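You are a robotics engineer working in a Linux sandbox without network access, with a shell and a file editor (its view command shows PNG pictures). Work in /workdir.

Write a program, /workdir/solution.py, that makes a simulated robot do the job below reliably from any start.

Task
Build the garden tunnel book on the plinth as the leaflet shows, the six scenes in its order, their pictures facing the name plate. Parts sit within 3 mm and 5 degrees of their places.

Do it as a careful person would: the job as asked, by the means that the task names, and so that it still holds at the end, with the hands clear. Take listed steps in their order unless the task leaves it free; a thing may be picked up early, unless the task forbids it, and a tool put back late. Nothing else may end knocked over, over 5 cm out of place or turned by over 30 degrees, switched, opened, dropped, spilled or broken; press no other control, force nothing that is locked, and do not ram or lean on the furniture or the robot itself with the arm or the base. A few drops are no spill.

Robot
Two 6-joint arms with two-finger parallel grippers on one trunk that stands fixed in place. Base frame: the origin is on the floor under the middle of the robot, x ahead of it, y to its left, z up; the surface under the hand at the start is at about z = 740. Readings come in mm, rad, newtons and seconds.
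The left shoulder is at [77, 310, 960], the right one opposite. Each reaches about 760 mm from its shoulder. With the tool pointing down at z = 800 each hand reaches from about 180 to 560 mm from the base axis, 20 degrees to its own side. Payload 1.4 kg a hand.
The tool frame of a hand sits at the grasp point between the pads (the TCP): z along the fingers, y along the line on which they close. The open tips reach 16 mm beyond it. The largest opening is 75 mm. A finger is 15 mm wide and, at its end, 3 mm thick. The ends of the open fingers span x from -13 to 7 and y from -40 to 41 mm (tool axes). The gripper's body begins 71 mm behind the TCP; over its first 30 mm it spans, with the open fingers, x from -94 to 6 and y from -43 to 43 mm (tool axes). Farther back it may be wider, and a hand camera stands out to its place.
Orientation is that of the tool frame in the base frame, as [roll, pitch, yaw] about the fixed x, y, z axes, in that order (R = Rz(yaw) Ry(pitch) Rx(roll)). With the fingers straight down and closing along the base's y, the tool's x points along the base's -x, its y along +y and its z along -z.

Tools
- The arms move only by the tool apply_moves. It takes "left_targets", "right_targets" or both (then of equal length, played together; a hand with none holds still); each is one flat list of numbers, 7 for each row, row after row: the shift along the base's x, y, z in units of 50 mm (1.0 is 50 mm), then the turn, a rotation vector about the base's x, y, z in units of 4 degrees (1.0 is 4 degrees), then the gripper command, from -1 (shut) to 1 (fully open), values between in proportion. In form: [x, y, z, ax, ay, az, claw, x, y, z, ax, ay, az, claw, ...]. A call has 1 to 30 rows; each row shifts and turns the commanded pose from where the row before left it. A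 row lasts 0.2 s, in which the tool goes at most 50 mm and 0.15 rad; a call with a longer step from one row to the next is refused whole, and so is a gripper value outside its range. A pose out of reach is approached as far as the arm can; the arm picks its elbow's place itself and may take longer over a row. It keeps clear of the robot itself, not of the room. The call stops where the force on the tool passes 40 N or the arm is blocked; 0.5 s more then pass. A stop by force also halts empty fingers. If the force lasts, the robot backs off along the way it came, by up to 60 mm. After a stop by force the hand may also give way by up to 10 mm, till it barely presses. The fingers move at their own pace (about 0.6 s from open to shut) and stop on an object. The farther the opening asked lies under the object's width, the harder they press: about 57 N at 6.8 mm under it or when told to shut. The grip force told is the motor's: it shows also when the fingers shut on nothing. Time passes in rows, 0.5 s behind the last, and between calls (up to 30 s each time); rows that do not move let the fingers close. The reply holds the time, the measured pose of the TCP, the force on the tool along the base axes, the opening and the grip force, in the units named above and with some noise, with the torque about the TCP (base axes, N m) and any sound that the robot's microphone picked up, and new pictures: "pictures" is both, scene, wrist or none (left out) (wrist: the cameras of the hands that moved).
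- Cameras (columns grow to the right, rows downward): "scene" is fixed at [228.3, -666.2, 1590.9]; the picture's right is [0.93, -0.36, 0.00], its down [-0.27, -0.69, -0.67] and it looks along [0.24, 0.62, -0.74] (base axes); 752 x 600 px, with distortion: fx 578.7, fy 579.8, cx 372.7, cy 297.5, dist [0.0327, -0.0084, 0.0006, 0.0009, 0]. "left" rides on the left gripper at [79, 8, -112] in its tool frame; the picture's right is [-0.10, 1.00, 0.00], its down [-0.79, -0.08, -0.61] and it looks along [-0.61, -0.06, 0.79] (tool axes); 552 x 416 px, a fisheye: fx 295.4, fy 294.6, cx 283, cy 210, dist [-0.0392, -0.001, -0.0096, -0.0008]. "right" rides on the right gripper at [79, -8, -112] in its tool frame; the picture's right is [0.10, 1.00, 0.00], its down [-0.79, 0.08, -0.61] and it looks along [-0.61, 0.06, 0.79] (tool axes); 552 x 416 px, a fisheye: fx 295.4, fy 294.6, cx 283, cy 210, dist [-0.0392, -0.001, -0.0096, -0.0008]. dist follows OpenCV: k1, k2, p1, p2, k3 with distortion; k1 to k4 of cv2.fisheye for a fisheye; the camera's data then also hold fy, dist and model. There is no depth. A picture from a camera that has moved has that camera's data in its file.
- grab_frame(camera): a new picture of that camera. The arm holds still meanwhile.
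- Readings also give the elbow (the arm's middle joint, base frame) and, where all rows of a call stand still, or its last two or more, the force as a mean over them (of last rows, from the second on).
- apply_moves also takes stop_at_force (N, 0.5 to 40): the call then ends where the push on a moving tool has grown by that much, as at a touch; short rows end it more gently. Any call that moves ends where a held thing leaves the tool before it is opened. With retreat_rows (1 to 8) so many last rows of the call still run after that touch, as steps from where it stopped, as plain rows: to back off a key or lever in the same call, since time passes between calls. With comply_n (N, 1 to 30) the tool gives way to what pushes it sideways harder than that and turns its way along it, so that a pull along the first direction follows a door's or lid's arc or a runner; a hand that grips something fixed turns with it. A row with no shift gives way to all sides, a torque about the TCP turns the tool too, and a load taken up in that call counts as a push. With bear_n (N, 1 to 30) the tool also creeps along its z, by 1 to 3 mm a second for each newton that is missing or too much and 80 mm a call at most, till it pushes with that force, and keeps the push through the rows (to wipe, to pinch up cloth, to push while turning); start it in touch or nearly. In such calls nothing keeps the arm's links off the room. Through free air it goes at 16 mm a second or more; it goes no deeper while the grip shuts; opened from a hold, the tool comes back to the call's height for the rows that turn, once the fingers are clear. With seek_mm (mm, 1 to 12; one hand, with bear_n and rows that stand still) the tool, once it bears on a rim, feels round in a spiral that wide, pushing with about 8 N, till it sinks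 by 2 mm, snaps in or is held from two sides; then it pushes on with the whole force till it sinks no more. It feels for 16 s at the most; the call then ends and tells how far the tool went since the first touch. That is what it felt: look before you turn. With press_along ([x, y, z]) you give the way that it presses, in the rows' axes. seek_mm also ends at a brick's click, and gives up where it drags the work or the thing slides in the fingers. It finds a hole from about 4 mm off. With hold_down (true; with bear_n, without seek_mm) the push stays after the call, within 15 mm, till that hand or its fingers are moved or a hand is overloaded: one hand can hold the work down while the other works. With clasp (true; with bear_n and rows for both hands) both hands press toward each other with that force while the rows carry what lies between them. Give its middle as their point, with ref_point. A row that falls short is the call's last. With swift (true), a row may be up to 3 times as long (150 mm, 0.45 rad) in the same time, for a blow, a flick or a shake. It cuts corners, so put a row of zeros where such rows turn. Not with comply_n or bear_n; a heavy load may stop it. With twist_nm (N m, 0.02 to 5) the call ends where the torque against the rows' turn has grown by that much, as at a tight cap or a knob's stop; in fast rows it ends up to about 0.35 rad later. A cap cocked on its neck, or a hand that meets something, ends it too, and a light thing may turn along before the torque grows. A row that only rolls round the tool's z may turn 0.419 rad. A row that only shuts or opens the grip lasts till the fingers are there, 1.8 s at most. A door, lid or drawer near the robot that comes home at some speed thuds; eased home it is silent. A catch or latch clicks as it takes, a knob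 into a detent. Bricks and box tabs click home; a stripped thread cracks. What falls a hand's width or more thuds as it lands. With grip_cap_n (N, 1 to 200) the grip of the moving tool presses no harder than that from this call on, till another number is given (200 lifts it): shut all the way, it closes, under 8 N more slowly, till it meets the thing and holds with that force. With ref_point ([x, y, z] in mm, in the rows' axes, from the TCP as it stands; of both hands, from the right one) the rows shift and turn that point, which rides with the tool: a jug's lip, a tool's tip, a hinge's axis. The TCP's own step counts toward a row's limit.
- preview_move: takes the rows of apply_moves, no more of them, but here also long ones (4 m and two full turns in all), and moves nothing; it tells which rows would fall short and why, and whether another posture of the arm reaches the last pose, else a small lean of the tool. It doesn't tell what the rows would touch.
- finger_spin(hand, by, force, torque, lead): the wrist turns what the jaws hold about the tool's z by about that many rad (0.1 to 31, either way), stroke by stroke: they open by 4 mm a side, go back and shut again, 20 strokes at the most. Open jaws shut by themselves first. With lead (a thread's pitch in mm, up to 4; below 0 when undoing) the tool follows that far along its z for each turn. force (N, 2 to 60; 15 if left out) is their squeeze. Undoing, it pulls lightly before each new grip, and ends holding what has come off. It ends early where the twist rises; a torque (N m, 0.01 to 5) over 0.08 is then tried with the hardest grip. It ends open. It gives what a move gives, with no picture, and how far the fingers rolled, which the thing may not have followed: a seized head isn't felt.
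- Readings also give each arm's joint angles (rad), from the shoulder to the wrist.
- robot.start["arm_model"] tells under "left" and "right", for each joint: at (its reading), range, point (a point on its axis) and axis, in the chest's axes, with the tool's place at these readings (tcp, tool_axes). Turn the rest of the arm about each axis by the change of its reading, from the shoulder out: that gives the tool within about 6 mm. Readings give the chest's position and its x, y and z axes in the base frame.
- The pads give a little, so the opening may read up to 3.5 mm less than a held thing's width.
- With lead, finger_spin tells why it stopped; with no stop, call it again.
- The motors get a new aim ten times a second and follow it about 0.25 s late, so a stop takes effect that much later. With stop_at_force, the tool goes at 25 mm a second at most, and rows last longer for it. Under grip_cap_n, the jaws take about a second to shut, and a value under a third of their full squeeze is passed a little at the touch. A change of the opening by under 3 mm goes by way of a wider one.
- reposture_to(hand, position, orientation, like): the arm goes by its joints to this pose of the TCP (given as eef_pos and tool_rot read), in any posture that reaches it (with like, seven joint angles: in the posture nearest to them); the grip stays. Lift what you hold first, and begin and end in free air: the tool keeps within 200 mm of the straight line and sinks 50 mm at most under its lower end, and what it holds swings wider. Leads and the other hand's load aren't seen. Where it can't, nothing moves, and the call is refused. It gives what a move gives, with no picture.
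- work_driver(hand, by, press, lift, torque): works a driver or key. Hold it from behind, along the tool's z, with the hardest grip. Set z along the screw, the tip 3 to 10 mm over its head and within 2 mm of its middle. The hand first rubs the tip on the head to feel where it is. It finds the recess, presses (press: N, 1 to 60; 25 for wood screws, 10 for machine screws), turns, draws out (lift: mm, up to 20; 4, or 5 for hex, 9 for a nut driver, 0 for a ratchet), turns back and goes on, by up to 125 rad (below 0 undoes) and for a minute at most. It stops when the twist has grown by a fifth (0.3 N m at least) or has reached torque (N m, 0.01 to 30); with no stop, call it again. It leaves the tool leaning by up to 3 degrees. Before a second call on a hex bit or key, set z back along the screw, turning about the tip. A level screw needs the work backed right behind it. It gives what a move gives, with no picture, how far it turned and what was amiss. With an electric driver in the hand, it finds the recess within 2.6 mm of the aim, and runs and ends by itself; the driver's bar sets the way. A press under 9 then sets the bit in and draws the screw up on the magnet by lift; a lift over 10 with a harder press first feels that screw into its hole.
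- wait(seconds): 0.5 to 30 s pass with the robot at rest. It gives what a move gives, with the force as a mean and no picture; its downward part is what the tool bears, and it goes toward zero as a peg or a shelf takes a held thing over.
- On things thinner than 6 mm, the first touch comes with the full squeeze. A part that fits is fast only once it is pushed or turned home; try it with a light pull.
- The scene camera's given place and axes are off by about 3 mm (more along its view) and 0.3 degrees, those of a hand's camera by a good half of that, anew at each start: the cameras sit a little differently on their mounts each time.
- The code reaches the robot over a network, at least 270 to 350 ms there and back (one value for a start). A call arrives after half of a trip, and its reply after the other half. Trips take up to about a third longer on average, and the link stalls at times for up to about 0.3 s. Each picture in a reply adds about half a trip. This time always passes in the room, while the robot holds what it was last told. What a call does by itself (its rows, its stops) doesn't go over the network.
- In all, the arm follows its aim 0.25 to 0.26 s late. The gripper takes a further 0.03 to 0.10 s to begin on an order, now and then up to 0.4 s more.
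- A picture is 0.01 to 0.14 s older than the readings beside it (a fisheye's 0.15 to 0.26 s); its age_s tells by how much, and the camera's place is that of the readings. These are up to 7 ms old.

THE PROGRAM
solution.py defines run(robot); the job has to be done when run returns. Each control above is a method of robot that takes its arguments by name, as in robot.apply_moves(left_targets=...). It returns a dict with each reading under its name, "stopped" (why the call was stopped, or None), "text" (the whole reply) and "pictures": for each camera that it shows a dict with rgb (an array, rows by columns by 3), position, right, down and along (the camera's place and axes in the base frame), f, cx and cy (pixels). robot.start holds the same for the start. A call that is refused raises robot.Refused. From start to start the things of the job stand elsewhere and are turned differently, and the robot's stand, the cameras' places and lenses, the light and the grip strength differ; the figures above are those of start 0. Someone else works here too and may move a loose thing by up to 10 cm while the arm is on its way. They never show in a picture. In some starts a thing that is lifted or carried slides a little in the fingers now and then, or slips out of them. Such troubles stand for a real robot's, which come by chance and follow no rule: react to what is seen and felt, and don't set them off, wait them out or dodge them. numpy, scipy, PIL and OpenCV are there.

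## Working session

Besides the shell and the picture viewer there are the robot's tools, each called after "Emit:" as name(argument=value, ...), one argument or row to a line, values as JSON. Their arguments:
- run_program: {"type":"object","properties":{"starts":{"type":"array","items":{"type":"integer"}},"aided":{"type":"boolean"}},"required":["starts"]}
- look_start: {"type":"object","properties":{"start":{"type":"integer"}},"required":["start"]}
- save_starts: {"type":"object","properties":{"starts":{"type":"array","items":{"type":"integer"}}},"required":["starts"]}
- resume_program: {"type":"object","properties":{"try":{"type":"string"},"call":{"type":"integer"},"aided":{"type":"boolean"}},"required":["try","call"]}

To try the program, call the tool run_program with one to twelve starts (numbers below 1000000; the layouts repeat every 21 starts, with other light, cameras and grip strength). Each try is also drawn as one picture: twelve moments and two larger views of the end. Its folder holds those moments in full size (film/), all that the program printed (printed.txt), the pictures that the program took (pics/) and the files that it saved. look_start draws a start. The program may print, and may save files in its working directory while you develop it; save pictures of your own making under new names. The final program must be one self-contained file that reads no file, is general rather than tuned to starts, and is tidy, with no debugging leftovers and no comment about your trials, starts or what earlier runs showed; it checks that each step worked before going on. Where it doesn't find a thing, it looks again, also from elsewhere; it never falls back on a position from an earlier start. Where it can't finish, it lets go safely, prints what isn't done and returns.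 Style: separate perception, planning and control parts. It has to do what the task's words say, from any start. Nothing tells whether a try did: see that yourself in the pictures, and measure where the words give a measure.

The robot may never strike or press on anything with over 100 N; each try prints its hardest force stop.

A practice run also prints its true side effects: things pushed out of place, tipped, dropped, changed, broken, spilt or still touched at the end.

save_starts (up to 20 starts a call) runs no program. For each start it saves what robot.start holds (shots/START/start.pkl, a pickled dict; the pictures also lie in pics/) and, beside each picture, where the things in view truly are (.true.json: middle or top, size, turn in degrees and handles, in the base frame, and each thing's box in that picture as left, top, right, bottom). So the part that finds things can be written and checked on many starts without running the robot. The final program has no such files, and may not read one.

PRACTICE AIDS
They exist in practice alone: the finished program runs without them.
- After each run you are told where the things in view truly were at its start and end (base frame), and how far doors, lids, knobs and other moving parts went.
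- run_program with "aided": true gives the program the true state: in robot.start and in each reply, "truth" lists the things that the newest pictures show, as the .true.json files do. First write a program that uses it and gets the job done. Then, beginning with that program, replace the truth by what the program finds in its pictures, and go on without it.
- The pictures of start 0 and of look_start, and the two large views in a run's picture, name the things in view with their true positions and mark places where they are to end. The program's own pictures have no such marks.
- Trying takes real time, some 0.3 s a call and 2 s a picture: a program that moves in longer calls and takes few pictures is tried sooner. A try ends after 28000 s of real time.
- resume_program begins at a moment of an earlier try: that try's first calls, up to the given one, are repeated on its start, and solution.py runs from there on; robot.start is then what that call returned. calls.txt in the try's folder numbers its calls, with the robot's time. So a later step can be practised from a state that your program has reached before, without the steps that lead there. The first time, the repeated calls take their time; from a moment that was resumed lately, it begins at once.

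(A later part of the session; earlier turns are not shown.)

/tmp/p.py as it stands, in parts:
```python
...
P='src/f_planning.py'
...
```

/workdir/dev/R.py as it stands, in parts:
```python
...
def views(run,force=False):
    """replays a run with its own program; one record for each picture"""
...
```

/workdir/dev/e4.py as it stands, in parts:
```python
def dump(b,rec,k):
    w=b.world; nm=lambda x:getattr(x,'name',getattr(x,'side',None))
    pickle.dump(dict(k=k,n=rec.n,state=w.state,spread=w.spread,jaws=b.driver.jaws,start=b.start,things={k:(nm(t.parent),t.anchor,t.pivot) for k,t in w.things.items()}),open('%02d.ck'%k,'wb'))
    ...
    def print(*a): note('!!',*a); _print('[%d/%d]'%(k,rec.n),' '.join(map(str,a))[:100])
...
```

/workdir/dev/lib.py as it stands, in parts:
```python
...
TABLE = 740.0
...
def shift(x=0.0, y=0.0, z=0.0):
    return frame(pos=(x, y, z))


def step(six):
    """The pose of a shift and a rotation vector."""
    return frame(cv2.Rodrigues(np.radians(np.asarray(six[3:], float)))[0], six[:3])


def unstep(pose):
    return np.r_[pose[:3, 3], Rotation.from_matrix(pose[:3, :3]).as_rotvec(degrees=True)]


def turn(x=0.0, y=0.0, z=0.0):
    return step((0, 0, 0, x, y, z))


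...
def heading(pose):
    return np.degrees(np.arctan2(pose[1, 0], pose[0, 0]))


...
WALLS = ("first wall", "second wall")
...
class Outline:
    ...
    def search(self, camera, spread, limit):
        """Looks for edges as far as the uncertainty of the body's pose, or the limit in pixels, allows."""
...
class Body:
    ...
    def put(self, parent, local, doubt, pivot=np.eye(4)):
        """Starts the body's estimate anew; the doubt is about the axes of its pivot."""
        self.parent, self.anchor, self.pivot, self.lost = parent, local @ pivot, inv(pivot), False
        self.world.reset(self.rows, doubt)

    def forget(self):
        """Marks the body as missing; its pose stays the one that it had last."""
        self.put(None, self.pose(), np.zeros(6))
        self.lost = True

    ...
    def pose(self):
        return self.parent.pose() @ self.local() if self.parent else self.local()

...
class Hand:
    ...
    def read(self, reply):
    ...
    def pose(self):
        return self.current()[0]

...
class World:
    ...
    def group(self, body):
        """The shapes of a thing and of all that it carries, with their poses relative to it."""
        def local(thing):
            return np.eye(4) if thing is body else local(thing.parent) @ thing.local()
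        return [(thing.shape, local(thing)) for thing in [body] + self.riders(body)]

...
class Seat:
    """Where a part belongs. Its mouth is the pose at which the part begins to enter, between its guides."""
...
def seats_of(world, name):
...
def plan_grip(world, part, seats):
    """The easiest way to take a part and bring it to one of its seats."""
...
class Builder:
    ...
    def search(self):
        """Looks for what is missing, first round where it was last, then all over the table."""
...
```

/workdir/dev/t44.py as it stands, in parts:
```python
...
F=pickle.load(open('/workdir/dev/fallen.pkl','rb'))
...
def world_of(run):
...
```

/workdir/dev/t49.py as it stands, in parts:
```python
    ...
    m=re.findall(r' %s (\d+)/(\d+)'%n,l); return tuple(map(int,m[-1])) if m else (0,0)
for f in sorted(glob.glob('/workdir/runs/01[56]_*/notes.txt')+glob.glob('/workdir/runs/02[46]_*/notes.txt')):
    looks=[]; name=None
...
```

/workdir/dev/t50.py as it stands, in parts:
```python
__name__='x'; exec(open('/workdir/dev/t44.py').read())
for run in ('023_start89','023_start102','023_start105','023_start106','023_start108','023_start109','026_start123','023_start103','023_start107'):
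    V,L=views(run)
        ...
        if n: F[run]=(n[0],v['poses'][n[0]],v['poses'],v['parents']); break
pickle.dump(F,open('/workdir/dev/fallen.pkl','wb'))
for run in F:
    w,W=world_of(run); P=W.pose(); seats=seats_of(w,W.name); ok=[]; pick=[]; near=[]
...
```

```bash
cd /workdir; cat > dev/t51.py <<'E'
__name__='x'; exec(open('/workdir/dev/t44.py').read())
import re
for run in ('023_start106','023_start108','023_start109','026_start123'):
    V,L=views(run); v=V[-1]; l=[l for l in open('/workdir/runs/'+run+'/notes.txt') if l.startswith('  fit W')][-1]
    F[run]=(WALLS[int(l[7])-1],step(np.array(re.search(r'\[(.*)\]',l).group(1).split(),float)),v['poses'],v['parents'])
pickle.dump(F,open('/workdir/dev/fallen.pkl','wb'))
s=open('/workdir/dev/t50.py').read(); exec(s[s.index('for run in F:'):].replace('for run in F:','for run in list(F)[-4:]:'))
w,W=world_of('023_start108'); W.forget(); P=w.things['plinth']; print('free slot',[unstep(s.local) for s in seats_of(w,W.name)],'plinth',heading(P.pose()))
slots=[Seat(P,turn(z=yaw)@shift(-53,0,12),14) for yaw in (0,180)]
for n in WALLS: w.things[n].forget()
for xy in ((340,340),(330,190),(330,-190)):
  for side,z in ((90,11),(-90,4)):
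    line=''
    for yaw in range(0,360,30):
        W.put(None,shift(*xy,TABLE+z)@turn(z=yaw)@turn(y=side)@shift(z=-50),np.ones(6))
        line+='%4d:'%yaw+''.join((lambda g:'-' if not g else g.name[0])(plan_grip(w,W,[s])) for s in slots)
    print(xy,'smooth up' if side>0 else 'ribs up  ',line,flush=True)
E
python dev/t51.py
```

```text
023_start106 [442. 135. 748.] n [-0. -0. -1.] tab [-0.91  0.41  0.  ] 
    direct 0 [] pick only 9 ['l180 a-90 l0', 'l180 a-90 l-11', 'l180 a-90 l11'] blocked 41 ['r0 a-80 l-20 c-2 s0.1', 'r0 a-70 l-11 c1 s0.1', 'r0 a-70 l-20 c-3 s0.3', 'r0 a-60 l-11 c0 s0.3']
023_start108 [565. 355. 773.] n [-0.01  0.   -1.  ] tab [ 0.49 -0.87 -0.01] 
    direct 0 [] pick only 0 [] blocked 1 []
023_start109 [559. 295. 778.] n [ 0.02 -0.23 -0.97] tab [ 0.03 -0.97  0.23] 
    direct 0 [] pick only 5 ['l0 a-90 l0', 'l0 a-80 l0', 'l180 a-90 l0'] blocked 22 ['l0 a-70 l11 c-1 s0.1', 'l0 a-70 l20 c-1 s0.2', 'l0 a-60 l11 c-0 s0.2', 'l0 a-60 l20 c-0 s0.3']
026_start123 [554. 242. 784.] n [ 0.04 -0.44 -0.9 ] tab [-0.06 -0.9   0.43] 
    direct 0 [] pick only 0 [] blocked 32 ['l0 a-70 l0 c1 s0.1', 'l0 a-70 l11 c-1 s0.1', 'l0 a-70 l20 c-1 s0.1', 'l0 a-60 l0 c0 s0.2']
free slot [array([ 53.,  -0.,  12.,   0.,   0., 180.])] plinth 130.52840542431133
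(340, 340) smooth up    0:-l  30:-l  60:-l  90:-l 120:-l 150:-l 180:-- 210:-- 240:rl 270:rl 300:-- 330:--
(340, 340) ribs up      0:--  30:--  60:--  90:-- 120:-- 150:-- 180:-- 210:-- 240:-- 270:-- 300:-- 330:--
(330, 190) smooth up    0:--  30:--  60:-l  90:-l 120:-l 150:-- 180:r- 210:rl 240:rl 270:rl 300:rl 330:--
(330, 190) ribs up      0:--  30:--  60:--  90:-- 120:-- 150:-- 180:-- 210:-- 240:-- 270:-- 300:-- 330:--
(330, -190) smooth up    0:--  30:--  60:-l  90:-- 120:r- 150:r- 180:rl 210:r- 240:r- 270:r- 300:-- 330:--
(330, -190) ribs up      0:--  30:--  60:--  90:-- 120:-- 150:-- 180:-- 210:-- 240:-- 270:-- 300:-- 330:--
```

```bash
cd /workdir; ls; ls src dev | head -150; wc -l src/*.py; cat dev/build.py; cat dev/cfg.py
```

```text
dev
pics
runs
shots
solution.py
src
start0
dev:
D.py
R.py
__pycache__
base.py
build.py
cal10.pkl
cal7.pkl
cfg.py
cfg_drop.py
cfg_roof.py
ctl.py
devtools.py
dims.py
e1.py
e2.py
e3.py
e4.py
e5.py
err14.pkl
fallen.pkl
geo.py
kin.py
lib.py
lv.pkl
m1.py
m2.py
m3.py
m4.py
m5.py
m6.py
mont.py
p1.py
p2.py
src_v1
src_v2
src_v3
src_v4
src_v5
sub.py
t1.py
t10.py
t11.py
t12.py
t13.py
t14.py
t15.py
t16.py
t17.py
t18.py
t19.py
t2.py
t20.py
t21.py
t22.py
t23.py
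t24.py
t25.py
t3.py
t30.py
t31.py
t32.py
t33.py
t4.py
t40.py
t41.py
t42.py
t43.py
t44.py
t45.py
t46.py
t47.py
t48.py
t49.py
t5.py
t50.py
t51.py
t6.py
t7.py
t8.py
t9.py
tab.py
v
views10.pkl
zoom.py

src:
a_geometry.py
b_models.py
c_perception.py
d_world.py
f_planning.py
g_control.py
h_job.py
  141 src/a_geometry.py
  124 src/b_models.py
  307 src/c_perception.py
  397 src/d_world.py
  362 src/f_planning.py
  119 src/g_control.py
  369 src/h_job.py
 1819 total
"""build.py [experiment.py]: concatenates src into dev/lib.py and solution.py"""
import sys,glob,re
src=''.join(open(f).read() for f in sorted(glob.glob('/workdir/src/[a-z]_*.py')))
open('/workdir/dev/lib.py','w').write(src)
if len(sys.argv)>1:
    if sys.argv[1]=='final': out=''.join(l for l in src.splitlines(True) if not l.rstrip().endswith('# DEV'))
    else: out=src+'\n\n'+'\n\n'.join(open(f).read() for f in sys.argv[1:])
    open('/workdir/solution.py','w').write(out)
```

```bash
cd /workdir; cat src/h_job.py
```

```text
# ---------------------------------------------------------------- control: the job

class Builder:
    """Carries out the leaflet's steps and checks each of them."""
    ORDER = (*WALLS, *SCENES, "roof", "crest")
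    TRIES = 6

    def __init__(self, robot):
        self.start = robot.start  # DEV
        self.world = World(robot.start)
        self.driver = Driver(robot, self.world)
        self.hands = list(self.world.hands.values())
        self.plinth = self.world.things["plinth"]
        self.parts = [self.world.things[name] for name in self.ORDER]
        self.grip = None
        self.homes = {}   # where each part has been taken from
        self.scans = []   # the pictures of a search for a fallen wall

    def steps(self):
        return [self.survey, self.bring_plinth, self.read_plate,
                *(functools.partial(self.fit, part) for part in self.parts), self.inspect]

    def attempt(self, task):
        """Does a step. After a trouble it takes stock and tries again, a few times."""
        for count in range(self.TRIES):
            try:
                if count:
                    self.take_stock()
                return task()
            except Trouble as trouble:
                print(trouble)
        raise Trouble("too many tries")

    # finding things

    def look(self, hand, body, *others):
        """Takes a picture to update the estimate. Returns how well it bears out the body and its carrier."""
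        outlines, root = self.world.track(hand, self.driver.snap(hand), body, *others), body.root()
        return support(outlines, [root] + self.world.riders(root))

    def overview(self, hand, spot, yaw):
        """Looks down on a spot: fits the known things, forgets those that are gone and searches for the missing."""
        world, pose = self.world, plan_overview(hand, spot, yaw)
        if pose is None:
            return
        self.driver.travel(hand, pose, Driver.OPEN)
        picture = self.driver.snap(hand)
        outlines = world.survey(hand, picture)
        note("   view", hand.side[0], scores(outlines))  # DEV
        for body in [body for body in outlines if not body.parent and extent(outlines, [body]) > 150]:
            if support(outlines, [body]) < 0.5 and support(world.track(hand, picture, body), [body]) < 0.3:
                body.forget()
        for part in self.homes:
            for seat in [self.homes[part]] + seats_of(world, part.name):
                if part.lost and seat.carrier and seat.carrier.found():
                    guess = functools.partial(part.put, seat.carrier, seat.local, (1, 1, 3, 3, 2, 1))
                    world.confirm(hand, picture, part, guess, 40)
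        world.discover(hand, picture)
        for part in world.missing():
            if part.name in WALLS:
                self.scans = self.scans[-2:] + [world.scan(hand, picture)]
                world.discover_fallen(hand, picture, part, self.scans, spot)
            elif part.name == "roof" and world.riders(self.plinth):
                world.discover_on_book(hand, picture, part)

    def survey(self):
        """Looks over the table with both hands."""
        for hand in self.hands:
            side = np.sign(hand.arm.base[1])
            for spot, yaw in (((530, 280 * side), 60), ((540, 280 * side), 0), ((450, 0), 70)):
                self.overview(hand, spot, yaw)
        self.search()

    def search(self):
        """Looks for what is missing, first round where it was last, then all over the table."""
        self.scans = []
        spots = [body.pose()[:2, 3] + offset for offset in ((0, 0), (-50, -80), (-50, 80))
                 for body in self.world.missing() if body.anchor is not None]
        for spot, yaw in itertools.product(spots + corners((520, 340), (0, 180, -180, 400, -400)), (30, 80)):
            hand = self.world.hands[SIDES[int(spot[1] < 0)]]
            if self.world.missing():
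                self.overview(self.world.other(hand) if self.world.held(hand) else hand, spot, yaw)
        if self.world.missing():
            raise Trouble("cannot find: " + ", ".join(body.name for body in self.world.missing()))

    def take_stock(self):
        """Notes whether a part has left the fingers, and finds again what is lost."""
        for hand in self.hands:
            if self.world.held(hand) and hand.opening < EMPTY:
                self.world.held(hand).forget()
                self.driver.set_jaws(hand, self.grip.handle.opening)
        self.search()

    def watch(self, hand, target, facing):
        """Takes a picture of a face at the plinth, with the other hand out of the way; none if it can't."""
        other = self.world.other(hand)
        self.driver.make_way(other)
        view = plan_watch(self.world, hand, target, facing, [rest_pose(other)])
        if view is None:
            return None
        self.driver.travel(hand, view, Driver.OPEN)
        return self.driver.snap(hand)

    def read_plate(self):
        """Finds the end of the plinth that bears the name plate."""
        pose = self.plinth.pose()
        for hand in sorted(self.hands, key=lambda hand: -abs(pose[:2, 1] @ (pose[:2, 3] - hand.arm.base[:2]))):
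            picture = self.watch(hand, pose[:3, 3], pose[:3, 1])
            if picture and support(self.world.track(hand, picture, self.plinth), [self.plinth]) > 0.5:
                side = self.world.plate_side(hand, picture)
                if side:
                    self.plinth.pivot = self.plinth.pivot @ turn(z=180 * (side > 0))
                    return
        self.plinth.forget()
        raise Trouble("cannot see the name plate")

    def inspect(self):
        """Looks at the finished book with both hands and puts right what is out of place."""
        for part in self.parts:
            self.world.loosen(part, (0.3, 0.3, 0.5, 0.3, 0.3, 0.3))
        for hand in reversed(self.hands):
            pose = self.plinth.pose()
            picture = self.watch(hand, pose[:3, 3] + (0, 0, 90), pose[:3, 1])
            if picture:
                self.world.track(hand, picture, *self.parts[-2:])
        note("final", *(f"{part.name} {unstep(inv(self.plinth.pose()) @ part.pose())}\n" for part in self.parts))  # DEV
        self.fit(self.parts[-1])
        if self.undone():
            raise Trouble("out of place: " + ", ".join(self.undone()))

    def undone(self):
        return [part.name for part in self.parts if not seated(self.world, part)]

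    # taking hold

    def aim(self, body, grip):
        """Looks at a thing from above its handle. Returns where the fingertips are, in the handle's axes."""
        hand, before = grip.hand, body.pose() @ grip.handle.pose
        if self.look(hand, body) < 0.35:
            body.root().forget()
            raise Trouble(f"the {body.name} is not where it was")
        if gap(before, body.pose() @ grip.handle.pose)[0] > 25:
            raise Trouble(f"the {body.name} has been moved")
        off = apply(inv(body.pose() @ grip.handle.pose) @ hand.pose(), TIPS)[0]
        note("   aim", off, "lean", unstep(body.local())[3], "joints", hand.joints)  # DEV
        return off

    def seize(self, body, grip):
        """Brings the fingers down on both sides of a handle and shuts them; gently, if that tips the thing."""
        hand, handle, driver = grip.hand, grip.handle, self.driver

        def rungs(above):
            way = (body.pose() @ handle.pose)[:3, 2]
            return ladder(hand, body.pose() @ grip.held, handle.below + above, way)[::-1]

        def centred():
            off = self.aim(body, grip)
            return np.hypot(off[0] / 2, off[1]) < handle.play / 2

        driver.travel(hand, rungs(3 + RUNG)[0], handle.opening)
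        sure = centred() and handle.play > 5
        for _ in range(4):
            driver.follow(hand, rungs(3)[:1])
            if sure or centred():
                break
        driver.glide(hand, rungs(3)[1:], 1.2 * RUNG)
        if self.aim(body, grip)[2] > 7:
            driver.lift(hand, RUNG)
            raise Trouble(f"the fingers have not got round the {body.name}")
        pose, lean, _ = grip.tipped(body.pose())
        tool = pose @ grip.held
        note("   closing lean", lean, "abs", unstep(inv(body.root().pose()) @ tool @ inv(grip.held))[3])  # DEV
        if np.linalg.norm(unstep(inv(tool) @ hand.pose())[:3] / (2, 1, 1.5)) > 1.4:
            driver.glide(hand, [tool], 4)
        driver.set_jaws(hand, 0, grip_cap_n=8 if lean > 2 else handle.squeeze)
        note("   shut", hand.opening, unstep(inv(tool) @ hand.pose()))  # DEV
        if not handle.fits(hand.opening):
            driver.set_jaws(hand, handle.opening)
            raise Trouble(f"the fingers have missed the {body.name}")
        return lean > 2

    def take(self, part, grip):
        note("take", part.name, grip.name)  # DEV
        hand, carrier = grip.hand, part.root()
        self.grip = grip
        try:
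            gently = self.seize(part, grip)
            holder = self.world.holder(part)
            self.homes[part] = Seat(*holder, 14) if holder else Seat(None, part.pose(), 0, slack=8)
            part.put(hand, grip.settled(part), (1.5, 0.4, 1.5, 1.5, 2, 0.8), grip.handle.pose)
        finally:
            self.world.jostle(carrier)
        self.driver.glide(hand, [shift(z=10) @ hand.pose()], 5, rest=0)
        self.driver.lift(hand, RUNG)
        if gently:
            self.driver.set_jaws(hand, 0, grip_cap_n=grip.handle.squeeze)
        self.check_hold(part)
        self.look(hand, part)

    def check_hold(self, part):
        """Feels whether a part is still held. A wall that has slid down is held by its thinner top."""
        grip, hand = self.grip, self.grip.hand
        if hand.opening < EMPTY:
            raise Trouble(f"the {part.name} has slipped out")
        if part.name in WALLS and grip.handle is not TAB and TAB.fits(hand.opening):
            print(f"the {part.name} has slid down in the fingers")
            grip.handle = TAB
            part.put(hand, inv(grip.held), (3, 0.4, 3, 1.5, 4, 0.8), TAB.pose)
            self.look(hand, part)

    # the plinth

    def bring_plinth(self):
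        """Slides the plinth to where the arms reach all of its seats. The roof is set aside if it is in the way."""
        roof = self.world.things["roof"]
        for _ in range(5):
            if within_reach(self.world):
                return
            path = plan_slide(self.world)
            if roof.parent in self.hands or not roof.parent and distance_to([roof], swept(self.plinth, path)) < 8:
                self.move(roof, free_seats(self.world, roof, path))
            else:
                self.drag(path)
        raise Trouble("the plinth is not within reach")

    def drag(self, path):
        grip, path = plan_drag(self.world, path)
        if not grip:
            raise Trouble("no hand reaches the plinth")
        note("drag", grip.name, len(path), unstep(path[-1]))  # DEV
        hand, driver = grip.hand, self.driver
        driver.make_way(self.world.other(hand))
        self.seize(self.plinth, grip)
        held = inv(hand.pose()) @ self.plinth.pose()

        def place():
            return level(hand.pose() @ held)

        try:
            driver.glide(hand, [shift(z=12) @ hand.pose()], 6)   # takes most of the weight off the table
            for poses in (path, path[-1:], path[-1:]):
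                far, angle = gap(place(), path[-1])
                note("   drag", far, angle, driver.lag[hand.side], hand.opening)  # DEV
                if far > 6 or angle > 3:
                    driver.glide(hand, [pose @ inv(place()) @ hand.pose() for pose in poses], 12)
        finally:
            if hand.opening > EMPTY:
                driver.relax(hand, 4)
            self.world.set_down(self.plinth, place(), 8)
            driver.set_jaws(hand, grip.handle.opening)
            driver.lift(hand, 6 * RUNG)
        if self.look(hand, self.plinth) < 0.4:
            self.plinth.forget()
            raise Trouble("the plinth is not where it was left")
        note("   dragged", unstep(self.plinth.pose()), askew(self.world, self.plinth.pose()))  # DEV

    # putting parts in

    def fit(self, part):
        """Brings a part to its place in the book, unless it is there."""
        if seated(self.world, part):
            return
        if part.parent in self.hands and not self.grip.reaches(self.grip.seat, 12):
            self.put_back(part)
        self.move(part, seats_of(self.world, part.name))

    def move(self, part, seats):
        if part.parent not in self.hands:
            grip = plan_grip(self.world, part, seats)
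            if not grip:
                if seats and seats[0].carrier:
                    self.bring_plinth()
                raise Trouble(f"no hand has reached both the {part.name} and its place")
            self.take(part, grip)
        self.insert(part, self.grip)

    def post(self, grip):
        """Sets the idle hand where its camera sees the part go in."""
        watcher, mouth = self.world.other(grip.hand), grip.seat.mouth()
        tools = [mouth @ shift(z=z) @ grip.held for z in (-grip.seat.depth, 40)]
        pose = plan_watch(self.world, watcher, mouth[:3, 3] + (0, 0, 10), (mouth @ grip.handle.pose)[:3, 1], tools)
        if pose is not None and gap(pose, watcher.pose())[0] > 25:
            self.driver.travel(watcher, pose, Driver.OPEN)

    def measure(self, part, grip, doubt=None):
        """Looks at a held part and its seat with both cameras. Returns its offset from the seat's mouth."""
        self.check_hold(part)
        if doubt:
            self.world.loosen(part, doubt)
        seat, before = grip.seat, grip.seat.mouth()
        carriers = [seat.carrier.root()] if seat.carrier else []
        for hand in (self.world.other(grip.hand), grip.hand):
            self.look(hand, part, *carriers)
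        note("  offset", *seat.offset(part), unstep(inv(seat.mouth()) @ part.pose()), "in hand", unstep(inv(grip.handle.pose) @ grip.held @ part.local() @ grip.handle.pose))  # DEV
        if gap(before, seat.mouth())[0] > 15:
            raise Trouble(f"the {part.name}'s place has been moved")
        return seat.offset(part)

    def insert(self, part, grip):
        """Carries a held part over its seat, lines it up by sight and lowers it in."""
        hand, seat, driver = grip.hand, grip.seat, self.driver

        def goal(height):
            return grip.tipped(seat.mouth() @ shift(z=height))[0] @ inv(part.local())

        for legs in (1, 2, 3):
            self.check_hold(part)
            driver.travel(hand, goal(14), legs=legs)
        self.post(grip)
        self.measure(part, grip, (2, 0.2, 2, 0.5, 3, 0.3))
        for height in (6, 2.5, 2.5, 2.5, 2.5):
            driver.glide(hand, [goal(height)], 4)
            off, above = self.measure(part, grip)
            if off < seat.slack and above < 5:
                break
        for height, pace in ((-min(12, seat.depth - 3), 3), (-seat.depth - 0.7, 8)):
            driver.glide(hand, [goal(height)], pace)
            off, above = self.measure(part, grip, (0.5, 0.1, 1, 0.3, 1, 0.2))
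            if above > max(height, -seat.depth) + 6:
                raise Trouble(f"the {part.name} has not gone in")
        if above > 1.2 - seat.depth:
            driver.glide(hand, [goal(-seat.depth - 1.5)], 3)
        self.release(part, grip)

    def release(self, part, grip):
        hand, seat = grip.hand, grip.seat
        self.driver.set_jaws(hand, grip.handle.width + 7)
        part.put(seat.carrier, seat.local, np.array([1, 1, 1.2, 0.8, 0.8, 0.5]) * seat.slack)
        self.driver.lift(hand, grip.handle.below + 24)
        self.look(self.world.other(hand), part)
        note("  seated", 1, seat.offset(part)[0], seat.offset(part)[1] + seat.depth, unstep(inv(seat.local) @ part.local()))  # DEV
        if not seat.holds(part):
            raise Trouble(f"the {part.name} is not seated")

    def put_back(self, part):
        """Returns a held part to where it was taken from; failing that, lets go of it there."""
        self.grip.seat = self.homes[part]
        for _ in range(3):
            try:
                return self.insert(part, self.grip)
            except Trouble as trouble:
                print(trouble)
            if part.parent not in self.hands or self.grip.hand.opening < EMPTY:
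                break
        self.driver.set_jaws(self.grip.hand, self.grip.handle.opening)
        part.forget()
        raise Trouble(f"the {part.name} has not gone back to where it was")

    def withdraw(self):
        """Empties the hands and takes them clear."""
        tasks = [functools.partial(self.put_back, part) for part in self.parts if part.parent in self.hands]
        tasks += [functools.partial(self.driver.make_way, hand) for hand in self.hands]
        for task in tasks:
            try:
                task()
            except Trouble as trouble:
                print(trouble)


def run(robot):
    builder = Builder(robot)
    try:
        for task in builder.steps():
            builder.attempt(task)
    except Trouble:
        print("not done: " + ", ".join(builder.undone() or ["the last check"]))
    builder.withdraw()
```

```bash
cd /workdir; cat src/a_geometry.py src/b_models.py
```

```text
"""Builds the garden tunnel book: two walls, six scenes, the roof and the crest.

Perception keeps one estimate of all parts and of both arms' errors, and corrects it by
fitting the parts' edges to each picture. Planning picks grips that the arms can reach.
Control moves the hands by that estimate. Lengths are in mm, angles in degrees, joints in rad.
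"""
import dataclasses
import functools
import itertools

import cv2
import numpy as np
from scipy.spatial import ConvexHull
from scipy.spatial.transform import Rotation

SIDES = ("left", "right")
TABLE = 740.0


# ---------------------------------------------------------------- geometry

def frame(rot=np.eye(3), pos=(0, 0, 0)):
    pose = np.eye(4)
    pose[:3, :3], pose[:3, 3] = rot, pos
    return pose


def shift(x=0.0, y=0.0, z=0.0):
    return frame(pos=(x, y, z))


def step(six):
    """The pose of a shift and a rotation vector."""
    return frame(cv2.Rodrigues(np.radians(np.asarray(six[3:], float)))[0], six[:3])


def unstep(pose):
    return np.r_[pose[:3, 3], Rotation.from_matrix(pose[:3, :3]).as_rotvec(degrees=True)]


def turn(x=0.0, y=0.0, z=0.0):
    return step((0, 0, 0, x, y, z))


def inv(pose):
    return frame(pose[:3, :3].T, -pose[:3, :3].T @ pose[:3, 3])


def apply(pose, points):
    return np.asarray(points, float) @ pose[:3, :3].T + pose[:3, 3]


def skew(v):
    return np.array([[0, -v[2], v[1]], [v[2], 0, -v[0]], [-v[1], v[0], 0]])


def adjoint(pose):
    """Turns a small motion given in a pose's own axes into one of the base frame."""
    rot = pose[:3, :3]
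    return np.block([[rot, np.radians(skew(pose[:3, 3]) @ rot)], [np.zeros((3, 3)), rot]])


def gap(a, b):
    """Distance and angle between two poses."""
    six = unstep(inv(a) @ b)
    return np.linalg.norm(six[:3]), np.linalg.norm(six[3:])


def blend(a, b, share):
    six = unstep(inv(a) @ b)
    return a @ step(six * share)


def heading(pose):
    return np.degrees(np.arctan2(pose[1, 0], pose[0, 0]))


def level(pose):
    """The pose on the table that lies under this one."""
    return shift(*pose[:2, 3], TABLE) @ turn(z=heading(pose))


DOWN = turn(y=180)


class Arm:
    """Kinematics of one arm as its motors read it."""
    WRIST = (-45, 0, -166)
    SHOULDER, UPPER, FORE, LINK, BEND = 20.0, 264.0, 252.2, 74.1, 0.2402
    STRAIGHT = 0.91   # cosine of the elbow's angle; an arm that is straighter does not come to rest
    MOVING = [0, 1, 3, 4, 5, 6]

    def __init__(self, model, chest):
        self.at, self.range, points, axes = (
            np.array(model[key], float)[self.MOVING] for key in ("at", "range", "point", "axis"))
        self.points = points + chest
        self.axes = axes / np.linalg.norm(axes, axis=1, keepdims=True)
        self.base = self.points[0]
        self.tool = frame(Rotation.from_matrix(np.transpose(model["tool_axes"])).as_matrix(),
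                          np.add(model["tcp"], chest))

    def chain(self, joints):
        """The tool's pose, and a point and the direction of each joint's axis."""
        pose, points, axes = np.eye(4), [], []
        for point, axis, angle in zip(self.points, self.axes, joints - self.at):
            points.append(apply(pose, point))
            axes.append(pose[:3, :3] @ axis)
            rot = cv2.Rodrigues(axis * angle)[0]
            pose = pose @ frame(rot, point - rot @ point)
        return pose @ self.tool, np.array(points), np.array(axes)

    def solve(self, pose):
        """Joint angles for a pose of the tool, and how far they stay from their limits."""
        hand = self.axes[0, 2]
        wrist = apply(pose, self.WRIST) - self.base
        swing = np.arctan2(wrist[1], wrist[0])
        out = np.array([np.cos(swing), np.sin(swing), 0])
        across = np.array([-out[1], out[0], 0])
        along = pose[:3, 2]
        lean = np.arcsin(np.clip(along @ across, -1, 1))
        pitch = np.arctan2(along @ out, along[2]) % (2 * np.pi)
        far = wrist @ out - self.SHOULDER - self.LINK * np.sin(pitch)
        high = wrist[2] + self.base[2] - self.points[1, 2] - self.LINK * np.cos(pitch)
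        span = (far ** 2 + high ** 2 - self.UPPER ** 2 - self.FORE ** 2) / (2 * self.UPPER * self.FORE)
        elbow = np.arccos(np.clip(span, -1, 1))
        lift = np.arctan2(far, high) - np.arctan2(self.FORE * np.sin(elbow),
                                                  self.UPPER + self.FORE * np.cos(elbow))
        unrolled = skew(across) @ along
        roll = np.arctan2(skew(unrolled) @ pose[:3, 0] @ along, unrolled @ pose[:3, 0])
        bend = elbow + self.BEND
        joints = np.array([hand * swing, lift, bend, pitch - lift - bend, np.pi / 2 - hand * lean, hand * roll])
        room = min((joints - self.range[:, 0]).min(), (self.range[:, 1] - joints).min(), 2 * (self.STRAIGHT - span))
        return joints, room

    def room(self, *poses):
        return min(self.solve(pose)[1] for pose in poses)

    def loads(self, joints):
        """How hard the hand's weight bears on the shoulder, the elbow and the wrist, in shares."""
        tool, points, axes = self.chain(joints)
        return np.cross(axes[1:4], apply(tool, (-45, 0, -110)) - points[1:4])[:, 2] / (-400, -250, -100)


# ---------------------------------------------------------------- the kit: shapes made of convex pieces

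COLOURS = dict(   # of faces that look up, in a light in which the table has its colour
    table=(135, 160, 135), board=(100, 105, 98), rim=(186, 172, 112), holder=(178, 145, 90),
    wood=(102, 77, 51), brass=(250, 222, 86), slot=(25, 14, 7), wall=(235, 242, 205),
    groove=(80, 74, 54), roof=(85, 132, 85), ridge=(4, 12, 3), gold=(290, 236, 86),
    blue=(180, 248, 264), yellow=(248, 210, 62), green=(136, 204, 110), purple=(164, 130, 194),
    pink=(304, 184, 202), cream=(340, 336, 262), fence=(300, 340, 260), card=(148, 146, 112),
    gripper=(30, 30, 26))
WALLS = ("first wall", "second wall")
SCENES = ("blue", "yellow", "green", "purple", "pink", "cream")   # from the back to the name plate
BOARDS = {   # where each board's holders are, and what stands in them
    "wall board": {"first wall": (-50, 0), "second wall": (-105.3, 0),
                   "green": (70, -66), "yellow": (70, -22), "pink": (70, 22), "blue": (70, 66)},
    "roof board": {"purple": (-72.3, -43.5), "cream": (-72.3, 22.5), "crest": (58.2, 65.8)}}
BOARD_TOP, HOLDER_FLOOR = 6.7, 8.7


def corners(*spans):
    return list(itertools.product(*spans))


def both(half, middle=0):
    return middle - half, middle + half


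def box(colour, xs, ys, zs):
    return colour, corners(xs, ys, zs)


def sheet(colour, outline, half):
    return colour, [(x, y, z) for x, z in outline for y in both(half)]


def plinth_pieces():
    """The name plate is on the side of -y."""
    return [box("wood", both(79.75), both(63.65), (1.65, 12)), box("wood", both(74), both(60), (12, 26)),
            box("brass", both(30), (-60.5, -60), (14.5, 24.5)),
            *(box("slot", both(4, x), both(40), (25, 26.02)) for x in both(53))]


def wall_pieces():
    """A plate with a foot below, a tab on top and flared grooves on the side of +x."""
    grooves = (np.arange(6) - 2.5) * 16
    lows = [(-50, -48)] + [(y + 1.6, y + 4) for y in grooves]
    highs = [(y - 1.6, y - 4) for y in grooves] + [(50, 48)]
    return [box("wall", both(4), both(50), (14, 90)),
            ("wall", corners(both(4), both(20), (90, 96)) + corners(both(2.1), both(17.6), (100,))),
            ("wall", corners(both(4), both(39.5), (3, 14)) + corners(both(2), both(38), (0,))),
            *(("wall", corners((4, 11), (low[0], high[0]), (14, 81.4)) + corners((4, 11), (low[1], high[1]), (86,)))
              for low, high in zip(lows, highs)),
            *(box("groove", (4, 10.95), both(1.6, y), (14, 77.4)) for y in grooves)]


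def roof_pieces():
    """A plate with six windows, two slots for the tabs and a slotted ridge."""
    plates = [(both(40.2), both(15))]
    for s in (-1, 1):
        plates += [(both(40.2), (s * 46.9, s * 54)), ((s * 40.2, s * 48.4), both(54)), ((s * 57.4, s * 66), both(54))]
        for t in (-1, 1):
            plates += [((s * 48.4, s * 57.4), (t * 20.6, t * 54)), ((s * 12.4, s * 15.5), (t * 15, t * 46.9))]
    return [box("roof", both(31.8), both(12), (6, 22)), box("ridge", both(15.3), both(2.35), (21, 22.02)),
            *(box("roof", xs, ys, (0, 6)) for xs, ys in plates)]


def board_pieces(name):
    pieces = [box("board", both(130), both(95), (BOARD_TOP - 0.3, BOARD_TOP)),
              box("rim", both(130), both(95), (0, BOARD_TOP - 0.3))]
    for part, (x, y) in BOARDS[name].items():
        long, wide, top = (9.7, 46, 23) if part in WALLS else (54.7, 7.6, 17.3) if part in SCENES else (21.8, 8.1, 19)
        pieces.append(box("holder", both(long, x), both(wide, y), (BOARD_TOP, top)))
    return pieces


def scene_pieces(colour):
    """A frame with its cut-outs; the picture is on the side of -y."""
    sill = dict(blue=73.6, yellow=32, green=21, purple=16.5, pink=11, cream=10)[colour]
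    outlines = [[(-45.5, 0), (-48, 2.5), (-48, sill), (48, sill), (48, 2.5), (45.5, 0)]]
    if colour != "blue":
        outlines += [corners(xs, zs) for xs, zs in
                     (((-48, -37), (sill, 73.6)), ((37, 48), (sill, 73.6)), (both(37), (67, 73.6)))]
    borders = dict(
        purple=[[(-22, 16.5), (-27, 23)], [(-27, 23), (-20, 31), (-27, 41)],
                [(-27, 41), (-18.5, 49), (-24, 58.5)], [(-24, 58.5), (-13, 67)]],
        pink=[[(23, 11), (28, 18)], [(28, 18), (21, 27), (29, 37)],
              [(29, 37), (22, 47), (28, 57)], [(28, 57), (17, 67)]],
        cream=[[(s * x, z) for x, z in edge] for s in (-1, 1)
               for edge in ([(36.9, 44), (29, 60)], [(29, 60), (12, 67)])])
    outlines += [edge + [(37 * np.sign(x), z) for x, z in (edge[0], edge[-1])] for edge in borders.get(colour, [])]
    if colour == "yellow":
        outlines.append([(-20, 32), (-20, 42), (-6, 56), (8, 42), (8, 32)])
    pickets = [[(x - 2.5, 21), (x - 2.5, 30.5), (x, 33), (x + 2.5, 30.5), (x + 2.5, 21)] for x in range(-33, 34, 11)]
    return ([sheet(colour, outline, 1.1) for outline in outlines]
            + [sheet("fence", outline, 1.1) for outline in pickets if colour == "green"])


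def crest_pieces():
    head = [(s * x, z) for s in (-1, 1) for x, z in ((14.7, 17.5), (23.4, 26.5), (17.3, 41.3))] + [(0, 47)]
    return [("gold", corners(both(14.7), both(2), (2, 17.5)) + corners(both(13), both(1.3), (0,))),
            sheet("gold", head, 2)]


def finger_pieces(sign):
    """One finger from its tip upward; its pad lies in the plane y = 0."""
    cuts = [(15, 5.75, -6.5, 0.1, 0.1, 2.8), (-12.8, 6.7, -28.4, 0.45, 0.45, 7.0),
            (-51, 7.0, -66, 2.8, 4.1, 22.5), (-66, 7.0, -96, 3.7, 4.1, 24.5)]
    rings = [[(front, sign * a, z), (back, sign * b, z), *corners((front, back), (sign * thick,), (z,))]
             for z, front, back, a, b, thick in cuts]
    return [("gripper", low + high) for low, high in zip(rings, rings[1:])]


def palm_pieces():
    return [box("gripper", (-96, 7), both(46), (-101, -57))]


def kit():
    """The shape of each thing on the table, by name."""
    shapes = {"plinth": Shape(plinth_pieces()), "roof": Shape(roof_pieces()), "crest": Shape(crest_pieces())}
    shapes.update({name: Shape(board_pieces(name)) for name in BOARDS})
    shapes.update({name: Shape(wall_pieces()) for name in WALLS})
    shapes.update({name: Shape(scene_pieces(name), back="card") for name in SCENES})
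    return shapes
```

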